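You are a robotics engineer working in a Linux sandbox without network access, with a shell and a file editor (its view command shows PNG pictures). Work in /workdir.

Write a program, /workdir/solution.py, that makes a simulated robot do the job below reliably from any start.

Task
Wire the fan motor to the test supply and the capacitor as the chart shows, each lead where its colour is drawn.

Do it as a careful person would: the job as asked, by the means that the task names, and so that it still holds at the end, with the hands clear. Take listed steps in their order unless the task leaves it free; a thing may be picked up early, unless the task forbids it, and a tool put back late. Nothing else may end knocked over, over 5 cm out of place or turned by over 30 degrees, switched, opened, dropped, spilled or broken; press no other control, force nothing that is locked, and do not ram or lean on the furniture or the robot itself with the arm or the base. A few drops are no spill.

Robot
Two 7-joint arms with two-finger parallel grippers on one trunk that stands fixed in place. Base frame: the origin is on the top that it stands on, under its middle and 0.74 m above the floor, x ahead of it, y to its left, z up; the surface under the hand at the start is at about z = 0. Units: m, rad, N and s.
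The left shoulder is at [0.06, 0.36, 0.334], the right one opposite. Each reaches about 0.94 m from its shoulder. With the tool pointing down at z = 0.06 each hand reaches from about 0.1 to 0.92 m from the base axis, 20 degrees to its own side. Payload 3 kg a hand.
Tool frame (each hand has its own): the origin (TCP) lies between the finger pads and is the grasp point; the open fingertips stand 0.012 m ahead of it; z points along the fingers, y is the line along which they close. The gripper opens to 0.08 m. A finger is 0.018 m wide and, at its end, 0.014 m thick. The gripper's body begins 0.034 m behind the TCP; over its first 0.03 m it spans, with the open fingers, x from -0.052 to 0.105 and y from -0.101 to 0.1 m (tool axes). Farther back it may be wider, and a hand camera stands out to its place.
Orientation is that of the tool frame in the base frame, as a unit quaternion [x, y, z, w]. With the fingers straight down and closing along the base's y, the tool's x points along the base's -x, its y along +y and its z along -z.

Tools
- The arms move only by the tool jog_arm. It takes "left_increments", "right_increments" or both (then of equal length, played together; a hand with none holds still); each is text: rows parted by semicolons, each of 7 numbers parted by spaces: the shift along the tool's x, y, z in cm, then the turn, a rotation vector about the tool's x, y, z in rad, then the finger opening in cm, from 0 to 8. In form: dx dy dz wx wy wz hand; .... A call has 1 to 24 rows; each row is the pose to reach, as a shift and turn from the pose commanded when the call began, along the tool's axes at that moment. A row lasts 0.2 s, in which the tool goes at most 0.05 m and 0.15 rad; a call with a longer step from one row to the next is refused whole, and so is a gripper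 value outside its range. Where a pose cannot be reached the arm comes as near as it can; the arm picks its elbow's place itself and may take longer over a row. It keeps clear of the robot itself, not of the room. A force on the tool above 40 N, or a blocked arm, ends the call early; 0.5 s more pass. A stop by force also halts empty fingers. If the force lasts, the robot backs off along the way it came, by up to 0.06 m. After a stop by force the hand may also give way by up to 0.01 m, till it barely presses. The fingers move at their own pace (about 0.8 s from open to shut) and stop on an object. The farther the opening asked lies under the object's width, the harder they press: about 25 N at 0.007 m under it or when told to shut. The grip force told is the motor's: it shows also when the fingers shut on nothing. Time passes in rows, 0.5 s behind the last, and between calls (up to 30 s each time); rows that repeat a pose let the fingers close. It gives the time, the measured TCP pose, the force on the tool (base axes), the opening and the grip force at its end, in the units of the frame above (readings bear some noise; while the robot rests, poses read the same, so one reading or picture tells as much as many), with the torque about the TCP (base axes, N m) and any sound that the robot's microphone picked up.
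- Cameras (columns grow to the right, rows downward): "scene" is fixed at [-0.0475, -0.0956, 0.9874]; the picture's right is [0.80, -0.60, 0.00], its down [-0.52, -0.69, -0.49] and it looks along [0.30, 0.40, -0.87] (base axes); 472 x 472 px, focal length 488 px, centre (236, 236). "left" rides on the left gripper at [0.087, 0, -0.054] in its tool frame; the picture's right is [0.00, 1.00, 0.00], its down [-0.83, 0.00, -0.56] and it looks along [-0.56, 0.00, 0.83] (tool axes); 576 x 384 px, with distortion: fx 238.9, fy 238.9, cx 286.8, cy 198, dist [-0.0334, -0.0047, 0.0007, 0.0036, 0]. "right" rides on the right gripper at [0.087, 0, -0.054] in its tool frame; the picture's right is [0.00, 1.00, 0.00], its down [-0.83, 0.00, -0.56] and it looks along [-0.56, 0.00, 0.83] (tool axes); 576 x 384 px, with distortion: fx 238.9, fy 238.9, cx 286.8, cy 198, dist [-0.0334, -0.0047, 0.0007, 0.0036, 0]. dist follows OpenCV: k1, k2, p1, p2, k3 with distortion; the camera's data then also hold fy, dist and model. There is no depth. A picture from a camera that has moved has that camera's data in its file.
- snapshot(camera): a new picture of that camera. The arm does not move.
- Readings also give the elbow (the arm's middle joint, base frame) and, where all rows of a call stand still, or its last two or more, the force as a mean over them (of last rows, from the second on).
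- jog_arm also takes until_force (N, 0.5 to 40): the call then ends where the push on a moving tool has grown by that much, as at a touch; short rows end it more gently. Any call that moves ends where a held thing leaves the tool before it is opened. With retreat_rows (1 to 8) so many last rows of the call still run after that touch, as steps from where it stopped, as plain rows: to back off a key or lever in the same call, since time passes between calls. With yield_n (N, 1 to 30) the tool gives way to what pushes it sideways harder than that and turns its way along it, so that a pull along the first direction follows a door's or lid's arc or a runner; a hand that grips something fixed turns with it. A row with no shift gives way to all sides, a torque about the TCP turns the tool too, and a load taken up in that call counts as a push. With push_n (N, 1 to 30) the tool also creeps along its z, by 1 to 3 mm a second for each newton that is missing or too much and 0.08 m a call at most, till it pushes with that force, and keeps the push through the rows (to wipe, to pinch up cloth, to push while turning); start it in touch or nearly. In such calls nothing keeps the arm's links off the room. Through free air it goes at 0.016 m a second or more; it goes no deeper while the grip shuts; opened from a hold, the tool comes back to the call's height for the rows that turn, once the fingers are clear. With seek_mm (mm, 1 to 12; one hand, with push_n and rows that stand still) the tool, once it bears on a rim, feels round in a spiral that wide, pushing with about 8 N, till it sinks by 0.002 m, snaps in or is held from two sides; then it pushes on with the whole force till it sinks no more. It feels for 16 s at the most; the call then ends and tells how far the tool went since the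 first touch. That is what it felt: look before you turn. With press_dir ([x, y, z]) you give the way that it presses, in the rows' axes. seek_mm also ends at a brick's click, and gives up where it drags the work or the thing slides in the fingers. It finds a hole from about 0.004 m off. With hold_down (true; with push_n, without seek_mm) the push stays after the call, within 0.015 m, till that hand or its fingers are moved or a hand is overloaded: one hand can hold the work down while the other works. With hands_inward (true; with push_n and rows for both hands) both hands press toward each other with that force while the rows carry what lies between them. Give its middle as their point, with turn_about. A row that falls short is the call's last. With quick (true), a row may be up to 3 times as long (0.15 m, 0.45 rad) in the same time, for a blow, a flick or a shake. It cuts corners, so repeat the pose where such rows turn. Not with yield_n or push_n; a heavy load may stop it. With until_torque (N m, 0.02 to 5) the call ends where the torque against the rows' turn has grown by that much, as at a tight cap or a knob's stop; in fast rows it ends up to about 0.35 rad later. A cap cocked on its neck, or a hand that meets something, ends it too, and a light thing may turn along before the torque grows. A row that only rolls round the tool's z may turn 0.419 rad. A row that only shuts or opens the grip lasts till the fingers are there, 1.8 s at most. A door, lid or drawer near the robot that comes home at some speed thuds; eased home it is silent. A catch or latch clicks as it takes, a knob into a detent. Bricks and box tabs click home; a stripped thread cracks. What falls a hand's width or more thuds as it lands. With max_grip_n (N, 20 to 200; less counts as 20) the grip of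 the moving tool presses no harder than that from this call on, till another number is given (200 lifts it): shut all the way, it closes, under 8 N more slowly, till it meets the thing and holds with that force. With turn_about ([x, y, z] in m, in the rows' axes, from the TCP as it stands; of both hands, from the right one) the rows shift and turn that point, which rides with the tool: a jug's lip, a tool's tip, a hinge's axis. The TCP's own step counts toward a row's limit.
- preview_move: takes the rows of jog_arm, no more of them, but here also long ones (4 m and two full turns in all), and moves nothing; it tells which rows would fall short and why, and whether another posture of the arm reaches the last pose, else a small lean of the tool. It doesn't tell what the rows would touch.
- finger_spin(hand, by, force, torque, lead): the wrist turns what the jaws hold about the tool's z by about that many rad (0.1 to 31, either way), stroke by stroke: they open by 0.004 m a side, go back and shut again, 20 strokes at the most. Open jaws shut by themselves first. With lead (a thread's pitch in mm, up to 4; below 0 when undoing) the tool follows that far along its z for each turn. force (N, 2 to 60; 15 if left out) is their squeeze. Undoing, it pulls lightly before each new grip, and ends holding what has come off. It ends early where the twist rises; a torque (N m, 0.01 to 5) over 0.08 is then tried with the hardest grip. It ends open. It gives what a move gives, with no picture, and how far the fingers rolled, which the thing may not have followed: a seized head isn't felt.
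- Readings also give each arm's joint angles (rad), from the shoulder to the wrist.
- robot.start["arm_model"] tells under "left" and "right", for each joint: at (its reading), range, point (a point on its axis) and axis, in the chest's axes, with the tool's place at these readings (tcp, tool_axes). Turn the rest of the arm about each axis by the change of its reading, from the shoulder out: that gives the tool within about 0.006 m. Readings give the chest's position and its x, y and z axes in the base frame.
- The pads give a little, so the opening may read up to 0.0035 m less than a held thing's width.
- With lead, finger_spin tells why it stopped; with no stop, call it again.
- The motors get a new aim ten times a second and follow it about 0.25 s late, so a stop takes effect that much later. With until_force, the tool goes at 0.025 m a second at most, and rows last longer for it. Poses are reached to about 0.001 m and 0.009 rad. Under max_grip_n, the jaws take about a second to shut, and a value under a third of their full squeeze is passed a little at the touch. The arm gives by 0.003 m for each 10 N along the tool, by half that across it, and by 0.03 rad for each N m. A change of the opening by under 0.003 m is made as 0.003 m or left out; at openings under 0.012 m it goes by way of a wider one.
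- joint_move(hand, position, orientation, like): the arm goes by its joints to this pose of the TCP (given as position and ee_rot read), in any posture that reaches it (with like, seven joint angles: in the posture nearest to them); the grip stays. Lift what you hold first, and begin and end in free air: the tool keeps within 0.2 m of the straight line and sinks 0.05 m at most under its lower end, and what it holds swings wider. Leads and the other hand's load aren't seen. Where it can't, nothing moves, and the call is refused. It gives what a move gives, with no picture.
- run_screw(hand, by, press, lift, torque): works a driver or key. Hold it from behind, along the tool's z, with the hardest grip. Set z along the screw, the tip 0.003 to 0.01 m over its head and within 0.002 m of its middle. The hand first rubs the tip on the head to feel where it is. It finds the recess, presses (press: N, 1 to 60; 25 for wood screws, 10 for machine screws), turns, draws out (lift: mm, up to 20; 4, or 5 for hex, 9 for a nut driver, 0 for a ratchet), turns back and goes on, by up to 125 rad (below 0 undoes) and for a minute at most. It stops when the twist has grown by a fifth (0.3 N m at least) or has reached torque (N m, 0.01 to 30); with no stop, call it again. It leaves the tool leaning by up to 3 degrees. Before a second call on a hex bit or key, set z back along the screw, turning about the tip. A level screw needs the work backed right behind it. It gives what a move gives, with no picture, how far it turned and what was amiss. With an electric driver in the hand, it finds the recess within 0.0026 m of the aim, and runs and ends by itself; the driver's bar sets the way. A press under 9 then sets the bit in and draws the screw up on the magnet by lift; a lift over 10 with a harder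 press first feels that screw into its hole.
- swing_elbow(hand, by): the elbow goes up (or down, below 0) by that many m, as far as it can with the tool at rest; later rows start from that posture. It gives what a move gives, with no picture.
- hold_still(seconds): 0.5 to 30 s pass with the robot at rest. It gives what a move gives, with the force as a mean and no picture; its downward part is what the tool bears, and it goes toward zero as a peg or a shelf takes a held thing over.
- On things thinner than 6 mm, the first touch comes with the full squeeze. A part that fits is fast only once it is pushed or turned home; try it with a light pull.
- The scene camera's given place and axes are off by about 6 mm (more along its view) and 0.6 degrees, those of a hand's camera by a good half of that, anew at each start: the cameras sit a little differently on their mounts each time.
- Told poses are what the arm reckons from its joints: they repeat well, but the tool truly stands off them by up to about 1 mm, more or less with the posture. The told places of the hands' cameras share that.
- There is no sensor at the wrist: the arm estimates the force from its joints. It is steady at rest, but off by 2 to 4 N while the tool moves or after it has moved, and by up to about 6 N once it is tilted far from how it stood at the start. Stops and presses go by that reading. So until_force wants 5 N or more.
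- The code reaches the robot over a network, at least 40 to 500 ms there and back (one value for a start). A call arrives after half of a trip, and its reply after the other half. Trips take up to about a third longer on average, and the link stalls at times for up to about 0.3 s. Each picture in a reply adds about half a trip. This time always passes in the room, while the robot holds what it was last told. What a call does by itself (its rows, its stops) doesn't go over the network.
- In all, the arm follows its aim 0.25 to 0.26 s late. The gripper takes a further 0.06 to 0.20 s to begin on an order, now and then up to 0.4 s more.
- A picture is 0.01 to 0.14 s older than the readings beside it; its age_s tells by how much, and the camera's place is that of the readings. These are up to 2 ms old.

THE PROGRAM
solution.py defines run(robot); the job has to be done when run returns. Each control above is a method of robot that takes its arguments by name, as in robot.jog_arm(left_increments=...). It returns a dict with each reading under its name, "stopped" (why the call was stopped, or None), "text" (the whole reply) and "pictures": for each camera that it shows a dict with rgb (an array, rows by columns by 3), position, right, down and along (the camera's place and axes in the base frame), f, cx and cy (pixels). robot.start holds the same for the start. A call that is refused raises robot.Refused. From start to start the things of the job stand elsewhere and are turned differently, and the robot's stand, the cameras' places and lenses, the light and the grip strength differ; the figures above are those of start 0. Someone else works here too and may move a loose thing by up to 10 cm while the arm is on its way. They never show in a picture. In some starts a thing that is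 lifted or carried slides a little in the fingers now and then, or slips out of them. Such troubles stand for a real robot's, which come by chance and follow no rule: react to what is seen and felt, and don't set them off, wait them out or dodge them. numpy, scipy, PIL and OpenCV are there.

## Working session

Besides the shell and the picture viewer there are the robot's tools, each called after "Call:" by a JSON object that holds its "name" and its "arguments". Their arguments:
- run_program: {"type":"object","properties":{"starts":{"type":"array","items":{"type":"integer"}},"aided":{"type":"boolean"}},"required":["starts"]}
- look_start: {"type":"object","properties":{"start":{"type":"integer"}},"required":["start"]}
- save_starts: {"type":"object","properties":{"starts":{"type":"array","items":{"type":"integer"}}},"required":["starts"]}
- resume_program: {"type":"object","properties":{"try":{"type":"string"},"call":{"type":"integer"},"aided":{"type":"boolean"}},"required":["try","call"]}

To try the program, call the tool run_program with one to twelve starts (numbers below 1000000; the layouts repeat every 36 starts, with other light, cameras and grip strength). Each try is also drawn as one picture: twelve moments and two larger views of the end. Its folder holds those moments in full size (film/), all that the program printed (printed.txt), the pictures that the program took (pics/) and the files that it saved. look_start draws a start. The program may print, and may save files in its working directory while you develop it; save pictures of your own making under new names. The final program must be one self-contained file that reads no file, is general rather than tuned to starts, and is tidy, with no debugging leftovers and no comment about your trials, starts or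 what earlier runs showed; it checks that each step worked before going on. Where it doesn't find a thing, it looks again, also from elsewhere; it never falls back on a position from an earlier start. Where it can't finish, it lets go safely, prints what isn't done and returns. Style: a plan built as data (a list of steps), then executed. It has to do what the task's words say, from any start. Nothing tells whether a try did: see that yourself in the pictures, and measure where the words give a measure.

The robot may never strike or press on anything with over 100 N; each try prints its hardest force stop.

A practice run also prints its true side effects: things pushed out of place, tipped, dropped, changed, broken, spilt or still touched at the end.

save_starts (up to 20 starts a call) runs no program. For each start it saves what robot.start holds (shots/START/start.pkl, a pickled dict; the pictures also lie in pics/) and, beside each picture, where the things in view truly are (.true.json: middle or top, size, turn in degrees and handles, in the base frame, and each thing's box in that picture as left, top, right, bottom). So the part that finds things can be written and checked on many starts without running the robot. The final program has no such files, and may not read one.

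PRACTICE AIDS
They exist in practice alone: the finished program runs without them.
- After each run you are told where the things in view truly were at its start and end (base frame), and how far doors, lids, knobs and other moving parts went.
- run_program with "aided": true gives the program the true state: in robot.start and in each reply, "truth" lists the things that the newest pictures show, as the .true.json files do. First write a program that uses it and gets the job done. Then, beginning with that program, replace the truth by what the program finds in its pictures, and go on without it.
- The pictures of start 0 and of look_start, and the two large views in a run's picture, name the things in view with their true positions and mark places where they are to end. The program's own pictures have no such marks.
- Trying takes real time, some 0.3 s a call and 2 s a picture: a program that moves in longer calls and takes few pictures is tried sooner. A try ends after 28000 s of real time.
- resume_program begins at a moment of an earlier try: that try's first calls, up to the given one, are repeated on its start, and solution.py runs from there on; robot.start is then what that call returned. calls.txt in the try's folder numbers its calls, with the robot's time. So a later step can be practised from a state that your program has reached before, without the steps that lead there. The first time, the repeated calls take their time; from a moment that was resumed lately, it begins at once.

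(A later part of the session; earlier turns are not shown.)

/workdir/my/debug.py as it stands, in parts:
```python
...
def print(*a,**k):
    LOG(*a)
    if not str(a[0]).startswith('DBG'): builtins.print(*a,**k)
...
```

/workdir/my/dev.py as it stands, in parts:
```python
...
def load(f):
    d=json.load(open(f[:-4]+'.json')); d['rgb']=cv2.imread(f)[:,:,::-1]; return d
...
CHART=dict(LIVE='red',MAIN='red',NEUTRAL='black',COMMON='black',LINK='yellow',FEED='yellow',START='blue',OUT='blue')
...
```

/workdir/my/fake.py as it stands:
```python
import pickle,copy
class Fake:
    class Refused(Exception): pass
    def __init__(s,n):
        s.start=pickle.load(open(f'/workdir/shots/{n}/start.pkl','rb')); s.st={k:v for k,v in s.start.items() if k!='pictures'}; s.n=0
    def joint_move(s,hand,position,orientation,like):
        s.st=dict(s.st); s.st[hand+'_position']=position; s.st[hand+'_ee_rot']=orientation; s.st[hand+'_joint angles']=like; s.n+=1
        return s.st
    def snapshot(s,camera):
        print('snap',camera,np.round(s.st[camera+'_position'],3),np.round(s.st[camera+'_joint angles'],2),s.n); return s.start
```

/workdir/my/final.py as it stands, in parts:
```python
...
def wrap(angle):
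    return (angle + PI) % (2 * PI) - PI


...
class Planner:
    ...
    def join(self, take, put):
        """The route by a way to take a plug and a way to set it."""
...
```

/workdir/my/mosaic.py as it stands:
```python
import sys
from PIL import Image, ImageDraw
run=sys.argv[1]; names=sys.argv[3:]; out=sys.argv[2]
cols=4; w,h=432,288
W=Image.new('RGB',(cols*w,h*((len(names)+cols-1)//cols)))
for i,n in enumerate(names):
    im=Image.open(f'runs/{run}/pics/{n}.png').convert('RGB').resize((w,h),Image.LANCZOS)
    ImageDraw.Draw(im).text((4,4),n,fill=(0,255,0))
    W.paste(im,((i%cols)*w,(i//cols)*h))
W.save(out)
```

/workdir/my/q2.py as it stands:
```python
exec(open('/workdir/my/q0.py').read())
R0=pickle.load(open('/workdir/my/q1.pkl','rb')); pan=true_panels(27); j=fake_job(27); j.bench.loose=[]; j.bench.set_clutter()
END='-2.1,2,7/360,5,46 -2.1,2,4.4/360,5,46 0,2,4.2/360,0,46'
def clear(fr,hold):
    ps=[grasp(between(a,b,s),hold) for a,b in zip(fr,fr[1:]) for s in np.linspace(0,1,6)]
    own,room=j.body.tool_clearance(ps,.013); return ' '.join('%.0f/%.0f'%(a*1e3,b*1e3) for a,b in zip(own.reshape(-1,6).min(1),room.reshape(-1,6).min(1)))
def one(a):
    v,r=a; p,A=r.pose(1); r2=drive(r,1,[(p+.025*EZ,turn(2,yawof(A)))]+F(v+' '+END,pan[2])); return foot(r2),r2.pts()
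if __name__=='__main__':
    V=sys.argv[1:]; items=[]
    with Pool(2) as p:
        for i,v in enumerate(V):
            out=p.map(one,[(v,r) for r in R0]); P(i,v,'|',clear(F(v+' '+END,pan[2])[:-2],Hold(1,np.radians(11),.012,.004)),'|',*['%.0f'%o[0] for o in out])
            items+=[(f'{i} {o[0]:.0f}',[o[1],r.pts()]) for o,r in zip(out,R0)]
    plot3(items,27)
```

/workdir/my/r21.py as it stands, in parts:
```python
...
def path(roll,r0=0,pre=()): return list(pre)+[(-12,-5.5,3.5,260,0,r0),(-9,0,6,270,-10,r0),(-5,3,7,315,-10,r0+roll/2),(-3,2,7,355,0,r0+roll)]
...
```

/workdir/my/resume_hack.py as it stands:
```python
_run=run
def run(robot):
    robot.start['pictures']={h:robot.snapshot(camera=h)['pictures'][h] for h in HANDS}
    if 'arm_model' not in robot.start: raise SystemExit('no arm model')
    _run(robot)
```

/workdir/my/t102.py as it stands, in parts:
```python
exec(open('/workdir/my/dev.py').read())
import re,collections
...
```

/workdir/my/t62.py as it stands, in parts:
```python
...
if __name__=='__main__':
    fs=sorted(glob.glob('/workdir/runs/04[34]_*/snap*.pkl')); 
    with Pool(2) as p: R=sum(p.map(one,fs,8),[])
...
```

```bash
cd /workdir && ls runs/068_start370/pics | grep png | sed 's/.png//' | tr '\n' ' '
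```

```text
(no output)
```

```bash
cd /workdir; python my/mosaic.py 068_start370 my/z.png 162_left 169_right 179_right 184_right 216_left 222_left 294_left 305_right 314_right 319_right 459_left 464_left
```

```text
(no output)
```

View /workdir/my/z.png

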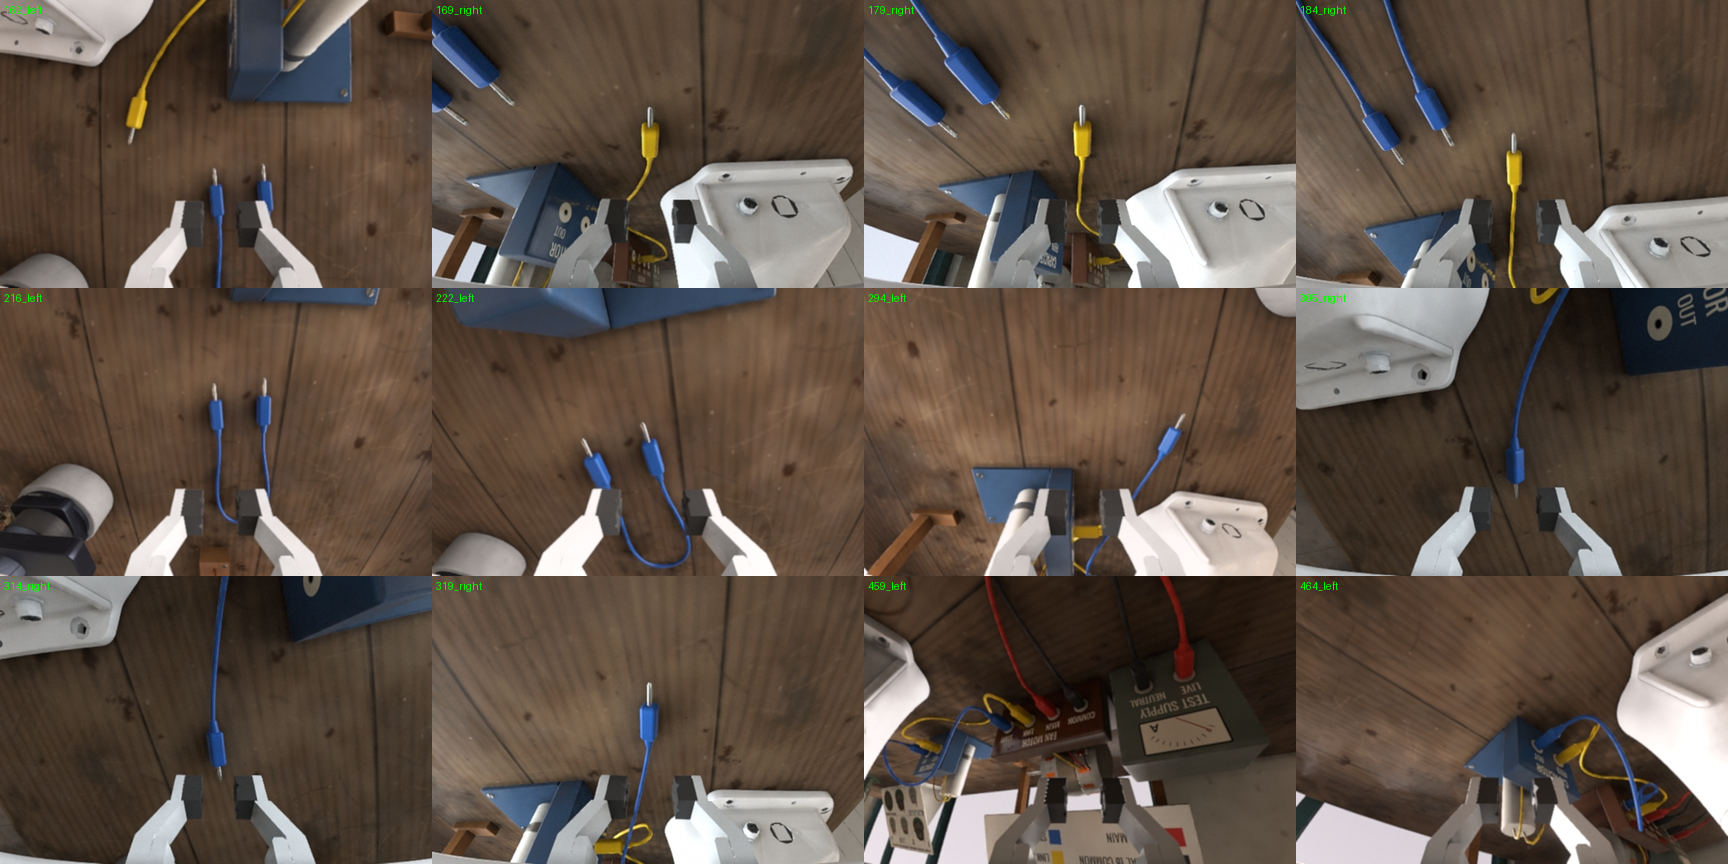

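```bash
cd /workdir && cat > my/t106.py <<'EOF'
exec(open('/workdir/my/dev.py').read())
import re
for lg in sorted(glob.glob('/workdir/runs/06[0345]*/log.txt')+glob.glob('/workdir/runs/07[1-9]*/log.txt')):
    d0=os.path.dirname(lg); S=sorted(glob.glob(d0+'/snap*.pkl'),key=lambda f:int(f.split('snap')[1][:-4]))
    if not S or int(d0.split('start')[1])%36 not in (10,27,29): continue
    end={}
    for f in S[-2:]:
        for t in pickle.load(open(f,'rb'))['truth'] or []:
            if t['name'].endswith('lead'): end[t['name'].split()[0]]=t['centre']
            if t['name'].endswith('plug') and t['centre'][2]>.04: end[round(t['centre'][1],2)]=t.get('yaw')
    for c,y in (('yellow',.29),('blue',.26)):
        out=[]
        for l in open(lg):
            m=re.match(r'GO (\w+)\(([-\d.]+),([-\d.]+),([-\d]+)\) (\S+) .*-> (\S+).*snap (\d+)',l)
            if not m or m[1]!=c: continue
            f=f'{d0}/snap{int(m[7])+1:02d}.pkl'
            if not os.path.exists(f): continue
            d=pickle.load(open(f,'rb'))
            if not any(CHART[s]==c for s in d['seated']): out=[m[5]]; continue
            tt=[t for t in d['truth'] or [] if t['name']==c+' plug' and 'yaw' in t and t['centre'][2]<.03]
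            out.append(f"({m[2][1:]},{m[3][1:]},{m[4]})r{round(np.degrees(wrap(np.radians(tt[0]['yaw']+90-int(m[4]))))) if tt else '?'} {m[5]}")
        print(d0[-12:].replace('start',''),c[0],' '.join(out[:4]),'=>',end.get(c),end.get(y,end.get(round(y+.01*(1 if y>.27 else -1),2))))
EOF
python my/t106.py | sort -k2,2 -s | cut -c1-170
```

```text
/060_10 b l1/4/-12/11 (.098,.174,-110)r1 r1/0/40/24 => [0.151, 0.362, 0.075] 90.0
/060_27 b l1/8/-12/5 (.074,.184,-108)r2 r1/-15 (.126,.137,-95)r-1 r1/6/40/20 => [0.175, 0.366, 0.021] -90.0
/060_29 b l1/4/-12/11 (.106,.169,-104)r2 r1/0/40/24 => [0.152, 0.364, 0.075] 90.0
/060_46 b l1/6/-12/8 (.086,.188,-106)r2 r1/0 (.126,.137,-98)r1 r1/6/40/20 => [0.178, 0.366, 0.021] -90.0
/060_63 b l1/8/-12/5 (.087,.177,-103)r1 r1/0/40/24 => [0.172, 0.365, 0.02] -90.0
/060_65 b l1/8/-8/5 (.083,.187,-105)r0 r1/-15 (.128,.148,-97)r0 r1/6/40/20 => [0.177, 0.366, 0.021] -90.0
063_101 b l1/4/-12/11 (.076,.184,-106)r0 r1/-15 (.126,.136,-97)r0 r1/0/40/24 => [0.176, 0.365, 0.021] -90.0
063_118 b l1/4/-12/11 (.131,.168,-93)r0 r1/-15 (.151,.138,-91)r1 r1/0/40/22 => [0.176, 0.364, 0.021] -90.0
063_135 b l1/20 => [0.402, 0.007, 0.003] None
063_137 b l1/4/-12/11 (.272,.178,-33)r-83 l0/-40 (.245,.147,-48)r-90 r1/0/40/24 => [0.153, 0.352, 0.024] 90.0
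063_154 b l1/8/-12/5 (.099,.189,-99)r1 r1/-15 (.126,.139,-98)r0 r1/0/40/24 => [0.177, 0.365, 0.021] -90.0
063_171 b l1/6/-12/8 (.115,.183,-100)r1 r1/-15 (.126,.143,-98)r1 r1/0/40/24 => [0.177, 0.366, 0.02] -90.0
063_173 b l1/10/-12/2 (.119,.209,-97)r-19 r1/-15 (.189,.141,-82)r-23 r1/11/40/16 => [0.157, 0.362, 0.074] 90.0
063_190 b l1/8/-12/5 (.072,.186,-105)r1 r1/-15 (.125,.136,-99)r0 r1/0/40/24 => [0.177, 0.365, 0.021] -90.0
063_207 b l1/8/-12/5 (.114,.179,-96)r9 r1/-15 (.125,.137,-99)r0 r1/0/40/24 => [0.152, 0.362, 0.074] 90.0
063_209 b l1/10/-12/2 => [0.193, 0.379, 0.016] None
063_226 b l1/4/-12/11 (.104,.169,-104)r-5 r1/0/40/24 => [0.152, 0.363, 0.074] 90.0
/063_99 b l1/6/-12/8 (.104,.172,-98)r0 r1/-15 (.147,.159,-101)r-2 r1/0/40/22 => [0.179, 0.366, 0.024] -90.0
064_243 b l1/0/-15/24 => [-0.524, -1.086, -0.733] None
064_245 b l1/8/-12/5 (.097,.159,-119)r1 r1/0/40/24 => [0.176, 0.361, 0.023] -90.0
064_262 b l1/8/-12/5 (.094,.173,-103)r2 r1/-15 (.095,.175,-101)r0 l0/-40 (.192,.142,-77)r-1 r1/0/40/24 => [0.178, 0.365, 0.021] -90.0
064_279 b l1/8/-12/5 (.087,.160,-123)r0 r1/0/40/24 => [0.178, 0.361, 0.023] -90.0
064_281 b l0/-40 => [0.141, 0.304, 0.017] None
064_298 b l1/8/-12/5 (.103,.150,-117)r1 r1/0/40/24 => [0.18, 0.359, 0.022] -90.0
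064_315 b l1/8/-12/5 (.103,.159,-117)r0 r1/0/40/24 => [0.183, 0.362, 0.021] -90.0
064_317 b l1/8/-12/5 (.096,.162,-120)r0 r1/0/40/24 => [0.185, 0.362, 0.02] -90.0
064_334 b l1/8/-12/5 (.095,.157,-121)r1 r1/0/40/24 => [0.178, 0.361, 0.022] -90.0
065_226 b l1/8/-12/5 (.107,.151,-116)r0 r1/0/40/24 => [0.18, 0.36, 0.022] -90.0
065_243 b l1/8/-12/5 (.110,.146,-109)r2 r1/0/40/24 => [0.179, 0.361, 0.021] -90.0
065_245 b l1/8/-12/5 (.113,.152,-116)r1 r1/0/40/24 => [0.18, 0.361, 0.023] -90.0
065_262 b l1/8/-12/5 => [0.173, 0.353, 0.015] None
065_279 b l1/4/-12/11 (.104,.152,-114)r1 r1/0/40/24 => [0.179, 0.36, 0.021] -90.0
065_281 b l1/8/-12/5 (.092,.154,-110)r-15 r1/0/40/24 => [0.163, 0.357, 0.074] 90.0
065_298 b l1/8/-12/5 (.109,.149,-115)r1 r1/0/40/24 => [0.18, 0.36, 0.023] -90.0
065_315 b l1/8/-12/5 (.096,.167,-126)r1 r1/0/40/24 => [0.182, 0.362, 0.021] -89.0
065_317 b l1/8/-12/5 (.100,.148,-106)r-6 r1/0/40/24 => [0.16, 0.357, 0.076] 90.0
065_334 b l1/8/-12/5 (.106,.168,-120)r1 r1/0/40/24 => [0.185, 0.362, 0.02] -90.0
065_351 b l1/8/-12/5 (.101,.154,-112)r2 r1/0/40/24 => [0.181, 0.36, 0.021] -90.0
065_353 b l1/8/-12/5 (.090,.182,-105)r2 r1/-15 (.126,.135,-98)r-1 r1/0/40/24 => [0.182, 0.364, 0.02] -90.0
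/060_10 y l1/20/-15/16 (.062,.205,-111)r0 r1/-15 (.062,.205,-111)r0 r0/-40 (.150,.186,-78)r-1 r1/-15 => [0.156, 0.393, 0.031] -90.0
/060_27 y l1/20/-15/16 (.078,.199,-102)r-1 r1/-15 (.150,.178,-91)r-1 r1/10/44/2 (.150,.178,-91)r-1 r1/10/44/2 => [0.176, 0.403, 0.02] -90.0
/060_29 y l1/20/-15/16 (.082,.201,-102)r0 r1/-15 (.150,.184,-92)r0 r1/10/44/2 => [0.173, 0.403, 0.019] -90.0
/060_46 y l1/20/-15/16 (.076,.203,-103)r-2 r1/-15 (.076,.203,-103)r-2 r1/-15 (.151,.183,-84)r0 r1/10/44/2 => [0.176, 0.4, 0.022] -90.0
/060_63 y l1/20/-15/16 (.077,.197,-101)r-2 r1/-15 (.150,.179,-92)r0 r1/10/44/2 (.150,.179,-92)r0 r1/10/44/2 => [0.174, 0.401, 0.02] -90.0
/060_65 y l1/20/-15/16 => [0.137, 0.386, 0.015] None
063_101 y l1/20/-15/16 (.070,.200,-107)r1 r1/-15 (.149,.182,-93)r1 r1/10/44/2 => [0.174, 0.399, 0.022] -90.0
063_118 y l1/20/-15/16 (.179,.207,-82)r-1 r0/-20 => [0.167, 0.389, 0.014] None
063_135 y l0/0/-10/24 => [0.231, 0.296, 0.088] None
063_137 y l1/20/-15/16 (.178,.196,-80)r22 r0/-20 (.149,.172,-95)r50 r1/10/44/2 => [0.176, 0.403, 0.046] 90.0
063_154 y l1/20/-15/16 (.199,.203,-85)r0 l0/-40 (.144,.196,-100)r-1 r1/-15 (.126,.196,-102)r2 r1/-15 => [0.181, 0.402, 0.021] -90.0
063_171 y l0/10/-10/20 => [0.181, 0.388, 0.075] None
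063_173 y l1/20/-15/16 (.182,.198,-83)r24 r0/-20 (.152,.174,-84)r134 r1/10/44/2 => [0.17, 0.4, 0.048] 90.0
063_190 y l1/20/-15/16 (.203,.203,-81)r-1 r0/-20 (.148,.187,-96)r0 r1/10/44/2 => [0.18, 0.401, 0.02] -90.0
063_207 y l1/20/-15/16 (.082,.206,-103)r0 r1/-15 (.150,.182,-90)r-1 r1/10/44/2 => [0.175, 0.402, 0.017] -90.0
063_209 y l1/20/-15/16 (.080,.206,-105)r0 r1/-15 (.081,.206,-104)r-1 r0/-40 (.151,.187,-81)r-1 r1/10/44/2 => [0.155, 0.379, 0.023] None
063_226 y l1/20/-15/16 (.130,.203,-90)r-2 r1/-15 (.150,.184,-93)r0 r1/10/44/2 => [0.177, 0.4, 0.018] -90.0
/063_99 y l1/20/-15/16 => [0.153, 0.39, 0.015] None
064_243 y l1/20/-20/24 => [0.239, 0.019, 0.012] None
064_245 y l1/20/-20/22 (.093,.198,-97)r1 r1/-15 (.149,.183,-90)r-1 r1/10/48/5 => [0.172, 0.4, 0.02] -90.0
064_262 y l1/20/-15/16 => [0.129, 0.376, 0.013] None
064_279 y l1/20/-20/24 (.077,.193,-117)r0 r1/-15 (.144,.172,-106)r0 r1/10/48/5 => [0.188, 0.396, 0.018] -90.0
064_281 y l1/20/-15/16 => [0.145, 0.516, 0.068] None
064_298 y l1/20/-15/16 (.115,.188,-106)r-1 r1/-15 (.147,.173,-105)r0 r1/10/48/5 => [0.18, 0.394, 0.017] -90.0
064_315 y l1/20/-20/24 => [0.16, 0.384, 0.01] None
064_317 y l1/20/-15/16 => [0.179, 0.4, 0.008] None
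064_334 y l1/20/-15/16 (.110,.188,-109)r0 r1/-15 (.147,.171,-105)r0 r1/10/48/5 => [0.183, 0.396, 0.016] -90.0
065_226 y l1/20/-15/16 (.089,.193,-114)r0 r1/-15 (.147,.175,-105)r0 r1/10/48/5 => [0.182, 0.392, 0.019] -90.0
065_243 y l1/20/-15/16 (.096,.186,-114)r0 r1/-15 (.146,.172,-105)r-1 r1/10/48/5 => [0.178, 0.395, 0.016] -90.0
065_245 y l1/20/-15/16 (.099,.193,-111)r0 r1/-15 (.146,.172,-106)r1 r1/10/48/5 => [0.184, 0.396, 0.017] -90.0
065_262 y l1/20/-15/16 => [0.155, 0.375, 0.014] None
065_279 y l1/20/-15/16 (.099,.189,-105)r0 r1/-15 (.146,.173,-105)r1 r1/10/48/5 => [0.18, 0.396, 0.016] -90.0
065_281 y l1/20/-10/16 (.100,.203,-108)r-1 r1/-15 (.146,.173,-104)r0 r1/10/48/5 => [0.179, 0.395, 0.016] -90.0
065_298 y l1/20/-15/16 (.117,.188,-106)r-1 r1/-15 (.145,.174,-106)r0 r1/10/48/5 => [0.186, 0.394, 0.017] -90.0
065_315 y l1/20/-15/16 => [0.203, 0.399, 0.015] None
065_317 y l1/20/-15/16 (.113,.186,-105)r0 r1/-15 (.146,.172,-104)r0 r1/10/48/5 => [0.18, 0.396, 0.016] -90.0
065_334 y l1/20/-15/16 => [0.136, 0.375, 0.013] None
065_351 y l1/20/-15/16 (.112,.189,-107)r-1 r1/-15 (.145,.174,-107)r2 r1/10/48/5 => [0.18, 0.394, 0.016] -90.0
065_353 y l1/20/-15/16 (.104,.185,-109)r-1 r1/-15 (.144,.175,-108)r1 r1/10/48/5 => [0.183, 0.396, 0.02] -90.0
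```

```bash
cd /workdir && ls my/q*.py my/r*.py | tr '\n' ' '; cat my/q0.py my/q3.py; head -c 6000 my/rod.py 2>/dev/null; cat my/t42.py
```

```text
my/q0.py my/q1.py my/q2.py my/q3.py my/q4.py my/q5.py my/q6.py my/q7.py my/q8.py my/r1.py my/r10.py my/r11.py my/r12.py my/r13.py my/r14.py my/r15.py my/r16.py my/r17.py my/r18.py my/r19.py my/r2.py my/r20.py my/r21.py my/r3.py my/r4.py my/r5.py my/r6.py my/r7.py my/r8.py my/r9.py my/resume_hack.py my/rod.py # rod model for any offset, driven by planner routes or free frames
exec(open('/workdir/my/t30.py').read().split("def best")[0]); P=builtins.print
import copy,types
RD=types.ModuleType('RD'); sys.modules['RD']=RD
exec(open('/workdir/my/rod.py').read().replace('<geom type="cylinder" size=".1 .1" pos=".06 .36 .1"/>','<geom type="cylinder" size=".0935 .0775" pos=".066 .3535 .0775"/><geom type="cylinder" size=".06 .15" pos=".06 .36 .2"/>'),RD.__dict__)
K=dict(L=.339,EI=1.45e-4,tw=1.5,end=10,yld=.5,N=20)
def scene(n,seated=(),curves=()):
    ox,oy=OFFS[n]
    b=lambda x0,x1,y0,y1,z0,z1:f'<geom type="box" pos="{(x0+x1)/2+ox} {(y0+y1)/2+oy} {(z0+z1)/2}" size="{(x1-x0)/2} {(y1-y0)/2} {(z1-z0)/2}"/>'
    s=''
    for y0,y1,x1,h in((.176,.274,.288,.086),(.405,.575,.288,.086),(.59,.7,.338,.126)):
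        s+=b(.2605,x1,y0,y1,0,.036)+b(.2605,x1,y0,y1,.048,h)+b(.2605,x1,y0,y0+.012,0,h)+b(.2605,x1,y1-.012,y1,0,h)+b(.2605,.4,y0,y1,0,.004)
    s+=f'<geom type="cylinder" size=".02 .06" pos="{.312+ox} {.225+oy} .06"/><geom type="cylinder" size=".057 .04" pos="0 0 .04"/>'+b(.3,.39,.465,.555,0,.125)+b(.34,.35,.41,.47,.08,.09)
    for y in seated: s+=b(.232,.26,y-.0065,y+.0065,.0355,.0485)+f'<geom type="capsule" size=".003" fromto="{.22+ox} {y+oy} .042 {.232+ox} {y+oy} .042"/>'
    for C in curves:
        for a,c in zip(C,C[1:]): s+='<geom type="capsule" size=".002" fromto="%f %f %f %f %f %f"/>'%(*a,*c)
    return s
def yawof(A): return np.arctan2(A[1,0],A[0,0])
def foot(r):
    Q=r.pts(); Q=np.vstack([Q,(Q[1:]+Q[:-1])/2]); return (np.hypot(Q[:,0]-.066,Q[:,1]-.3535).min()-.0955)*1e3
def route_frames(j,route):
    arm=j.body.arms[route.take.hand]
    return [held_frame(p,route.take.hold) for p in [arm.pose(q) for q in route.path[1:]]+route.put.poses[1:]]
def drive(r,i,frames,v=.06):
    r=copy.deepcopy(r); p,A=r.pose(i); R0=turn(2,yawof(A)).T@A; X=turn(0,np.round(np.arctan2(R0[2,1],R0[1,1])/(PI/2))*PI/2)
    r.move(i,*[(p,B@X) for p,B in frames],v=v); r.step(1); return r
def F(txt,origin):
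    out=[]
    for w in txt.split():
        a,b=w.split('/'); a=np.array(a.split(','),float)/100; b=np.radians(np.r_[np.array(b.split(','),float),0,0])
        out.append((a+np.r_[origin,0],turn(2,b[0])@turn(1,b[1])@turn(0,b[2])))
    return out
def plot3(items,n,cols=6):
    ims=[]; k=520; ox,oy=OFFS[n]
    for name,Ps in items:
        im=np.full((240,215,3),255,np.uint8); T=lambda Q:np.c_[(.57-Q[:,1])*k,(.36-Q[:,0])*k].astype(np.int32); S=lambda Q:np.c_[(.57-Q[:,1])*k,237-Q[:,2]*k].astype(np.int32)
        for c,r_ in(((.066,.3535),.0935),((.312+ox,.225+oy),.02)): cv2.circle(im,tuple(T(np.array([c]))[0].tolist()),int(r_*k),(170,170,170),1)
        for y0,y1 in((.176,.274),(.405,.575)): cv2.rectangle(im,*[tuple(p) for p in T(np.array([(.26+ox,y0+oy),(.288+ox,y1+oy)])).tolist()],(190,190,190),-1)
        im[165:]=240
        for j,Q in enumerate(Ps):
            for G in (T,S): cv2.polylines(im,[G(Q)],False,[(0,0,255),(160,160,160),(0,190,220),(255,120,0)][j],1,cv2.LINE_AA)
        cv2.putText(im,name,(3,10),0,.35,(0,0,0),1); im[:,-1]=im[-1]=0; ims.append(im)
    sheet(ims,cols)
KK=(dict(yld=.22),dict(yld=.26),dict(yld=.31),dict(tw=1.2,yld=.3,w=.012,mp=.005),dict(EI=2.5e-4,yld=.28),dict(EI=2.5e-4,yld=.34,tw=1.))
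exec(open('/workdir/my/q2.py').read().split("if __name__=='__main__':\n    V=")[0])
def blue(a):
    mid,v,i=a; Y=one(('-6,-7,6/315',R0[i]))[1]
    r=RD.Rod((.3,.08,1.5),1,extra=scene(27,(.245,.47),[Y]),**dict(K,**KK[i])); p,A=r.pose(0)
    r=drive(r,0,[(p+.04*EZ,A)]+F(f'-4.5,-52,43/90 -4.5,-45,33/90 {mid} -2.2,-6,7.5/0,0,-20 -2.2,-6,4.2/0,0,-20 0,-6,4.2/0,0,-20',pan[1]),.05); p,A=r.pose(1)
    r2=drive(r,1,[(p+.025*EZ,turn(2,yawof(A)))]+F(v+' -2.5,-2,7/360,0,40 -2.5,-2,4.2/360,0,40 0,-2,4.2/360,0,40',pan[2]))
    return foot(r2),r2.pts(),r.pts(),Y,(*(p[:2]*100).round().astype(int).tolist(),round(np.degrees(yawof(A))))
if __name__=='__main__':
    items=[]
    with Pool(2) as p:
        for k,a in enumerate(sys.argv[1:]):
            mid,v=a.split('|'); out=p.map(blue,[(mid,v,i) for i in range(6)]); P(k,a,'|',*['%.0f'%o[0] for o in out],[o[4] for o in out])
            items+=[(f'{k} {o[0]:.0f}',o[1:4]) for o in out]
    plot3(items,27)
# my own offline model of one lead (not used by the solution)
import mujoco, numpy as np
from scipy.spatial.transform import Rotation as R
def rest(N,L):
    D=(L-.1075)/2
    a=np.linspace(0,1,50); leg=np.c_[-D*a,-.008*(3*a*a-2*a**3)]; t=np.linspace(0,np.pi,50)
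    P=np.vstack([leg,np.c_[-D-.034*np.sin(t),.026-.034*np.cos(t)],(leg*[1,-1]+[0,.052])[::-1]])
    s=np.r_[0,np.cumsum(np.linalg.norm(np.diff(P,axis=0),axis=1))]; u=np.linspace(0,s[-1],N+1)
    return np.c_[np.interp(u,s,P[:,0]),np.interp(u,s,P[:,1])]
class Rod:
    """plug A at spot; mate on side (+1: to the left of A's pin). plug frame origin = body front."""
    def __init__(s,spot,side,L=.34,EI=1.5e-4,tw=2.,N=16,w=.022,mp=.008,yld=9.,off=(0,0),extra='',end=1,fl=0,hand='<geom type="capsule" size=".008" fromto="0 0 0 0 0 .06"/>'):
        P=rest(N,L)*[1,side]; d=np.diff(P,axis=0); l=np.linalg.norm(d,axis=1); ang=np.unwrap(np.arctan2(d[:,1],d[:,0])); s.N=N; s.yld=yld; k=EI/l.mean()
        plug=f'<geom type="box" size=".014 .0065 .0065" pos="-.014 0 0" mass="{mp}"/><geom type="capsule" size=".002" fromto="0 0 0 .016 0 0" mass=".001"/><geom type="capsule" size=".003" fromto="-.028 0 0 -.036 0 0" mass=".0002"/>'
        def J(f=1): return ''.join(f'<joint axis="{a}" frictionloss="{fl*k}" stiffness="{kk*f}" damping="{kk*.05}" armature="2e-6"/>' for a,kk in(('0 0 1',k),('0 1 0',k),('1 0 0',k*tw)))
        x='';prev=0;pos=-.041
        for i in range(N):
            x+=f'<body name="c{i}" pos="{pos} 0 0" euler="0 0 {ang[i]-prev}">{J(end if i==0 else 1)}<geom type="capsule" size=".002" fromto="0 0 0 {l[i]} 0 0" mass="{w*l[i]}"/>'; prev=ang[i]; pos=l[i]
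        x+=f'<body name="B" pos="{pos} 0 0" euler="0 0 {-prev}">{J(end)}<body name="B2" pos=".041 0 0">{plug}</body></body>'+'</body>'*N
        ox,oy=off
        box=lambda x0,x1,y0,y1,h:f'<geom type="box" pos="{(x0+x1)/2+ox} {(y0+y1)/2+oy} {h/2}" size="{(x1-x0)/2} {(y1-y0)/2} {h/2}" contype="2" conaffinity="0"/>'
        xml=f'''<mujoco><compiler angle="radian"/><option timestep=".002" integrator="implicitfast"/><default><geom friction=".6" conaffinity="1" solref=".005 1"/></default><worldbody>
<geom type="plane" size="2 2 1"/><geom type="cylinder" size=".1 .1" pos=".06 .36 .1"/>{extra}
<body name="mA" mocap="true"/><body name="mB" mocap="true"/><body name="mF" mocap="true" pos="1 1 1">{hand}</body>
<body name="A" pos="{spot[0]} {spot[1]} .0066" euler="0 0 {spot[2]}"><freejoint/>{plug}{x}</body></worldbody>
<equality><weld body1="mA" body2="A" relpose="0 0 0 1 0 0 0" active="false" solref=".006 1"/><weld body1="mB" body2="B2" relpose="0 0 0 1 0 0 0" active="false" solref=".006 1"/></equality></mujoco>'''
        s.m=mujoco.MjModel.from_xml_string(xml); s.d=mujoco.MjData(s.m); mujoco.mj_forward(s.m,s.d); s.ids=[s.m.body(f'c{i}').id for i in range(N)]+[s.m.body('B').id]
        s.body=[s.m.body('A').id,s.m.body('B2').id]; s.step(.3)
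    def step(s,t):
        for _ in range(int(t/.02)):
            mujoco.mj_step(s.m,s.d,10)
            if s.yld<9:
                e=(s.d.qpos[7:]-s.m.qpos_spring[7:]).reshape(-1,3); n=np.linalg.norm(e[:,:2],axis=1,keepdims=True)+1e-9
                s.m.qpos_spring[7:]+=(np.c_[e[:,:2]*np.maximum(n-s.yld,0)/n,0*n]).ravel()
    def pose(s,i): return s.d.xpos[s.body[i]].copy(),s.d.xmat[s.body[i]].reshape(3,3).copy()
    def put(s,i,p,a): s.d.mocap_pos[i]=p; s.d.mocap_quat[i]=R.from_matrix(a).as_quat()[[3,0,1,2]]
    def move(s,i,*poses,v=.12):
        cur=s.pose(i); s.put(i,*cur); s.d.eq_active[i]=1
        for p,a in poses:
            p=np.array(p,float); a=a if np.ndim(a)==2 else R.from_euler('ZYX',a,degrees=True).as_matrix()
            rv=R.from_matrix(cur[1].T@a).as_rotvec(); n=int(max(np.linalg.norm(p-cur[0])/v,np.linalg.norm(rv)/1.2)/.02)+1
            for t in np.arange(1,n+1)/n: s.put(i,cur[0]+(p-cur[0])*t,cur[1]@R.from_rotvec(rv*t).as_matrix()); s.step(.02)
            cur=(p,a)
    def pts(s): return s.d.xpos[s.ids].copy()
    def minr(s):
        P=s.pts(); P=np.vstack([P,(P[1:]+P[:-1])/2]); return np.hypot(P[:,0]-.06,P[:,1]-.36).min()
def plot(curves,f='/workdir/my/z.png',cols=4,y0=.1,y1=.55):
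    import cv2; ims=[]; k=700
    for name,Ps in curves:
        W=int((y1-y0)*k); im=np.full((310,W,3),255,np.uint8)
        T=lambda P:np.c_[(y1-P[:,1])*k,(.33-P[:,0])*k]; S=lambda P:np.c_[(y1-P[:,1])*k,305-P[:,2]*k]
        cv2.circle(im,(int((y1-.36)*k),int(.27*k)),int(.1*k),(200,200,200),1); im[205:]=245
        for j,P in enumerate(Ps):
            for F in (T,S): cv2.polylines(im,[F(np.array(P)).astype(np.int32)],False,[(0,0,0),(0,0,255),(255,0,0),(0,160,0)][j%4],1,cv2.LINE_AA)
        cv2.putText(im,name,(3,12),0,.4,(0,0,0),1); im[:,-1]=im[-1]=0; ims.append(im)
    while len(ims)%cols: ims.append(ims[0]*0+255)
    cv2.imwrite(f,np.vstack([np.hstack(ims[i:i+cols]) for i in range(0,len(ims),cols)]))
exec(open('/workdir/my/t30.py').read().split("def one")[0]); P=builtins.print
order=['LINK','FEED','START','OUT','COMMON','NEUTRAL','MAIN','LIVE']
def one(a):
    n,s=a; j=fake_job(n); b=j.bench; b.loose=[]; b.seated=set(order[:order.index(s)])
    return f'{n} {s} '+' '.join(f"{w.hand[0]}{w.hold.flip}/{np.degrees(w.hold.pitch):.0f}/{np.degrees(Rotation.from_matrix(held_frame(w.poses[-1],w.hold)[1]).as_rotvec()[0]):.0f}/{w.hold.back*1e3:.0f}g{(b.mouth(s)[0]-held_frame(w.poses[1],w.hold)[0][0]-PIN)*1e3:.0f}n{np.degrees(angle_between(w.poses[1][1],w.poses[2][1])):.0f}r{j.body.tool_clearance(w.poses,AJAR)[1].min()*1e3:.0f}o{j.body.tool_clearance(w.poses,AJAR)[0].min()*1e3:.0f}:{w.costs.min():.1f}" for w in sorted(j.planner.ways_to_socket(s),key=lambda w:w.costs.min())[:14])
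if __name__=='__main__':
    with Pool(2) as p:
        for o in p.imap(one,[(int(n),s) for n in sys.argv[1].split(',') for s in (sys.argv[2:] or order)]): P(o)
```

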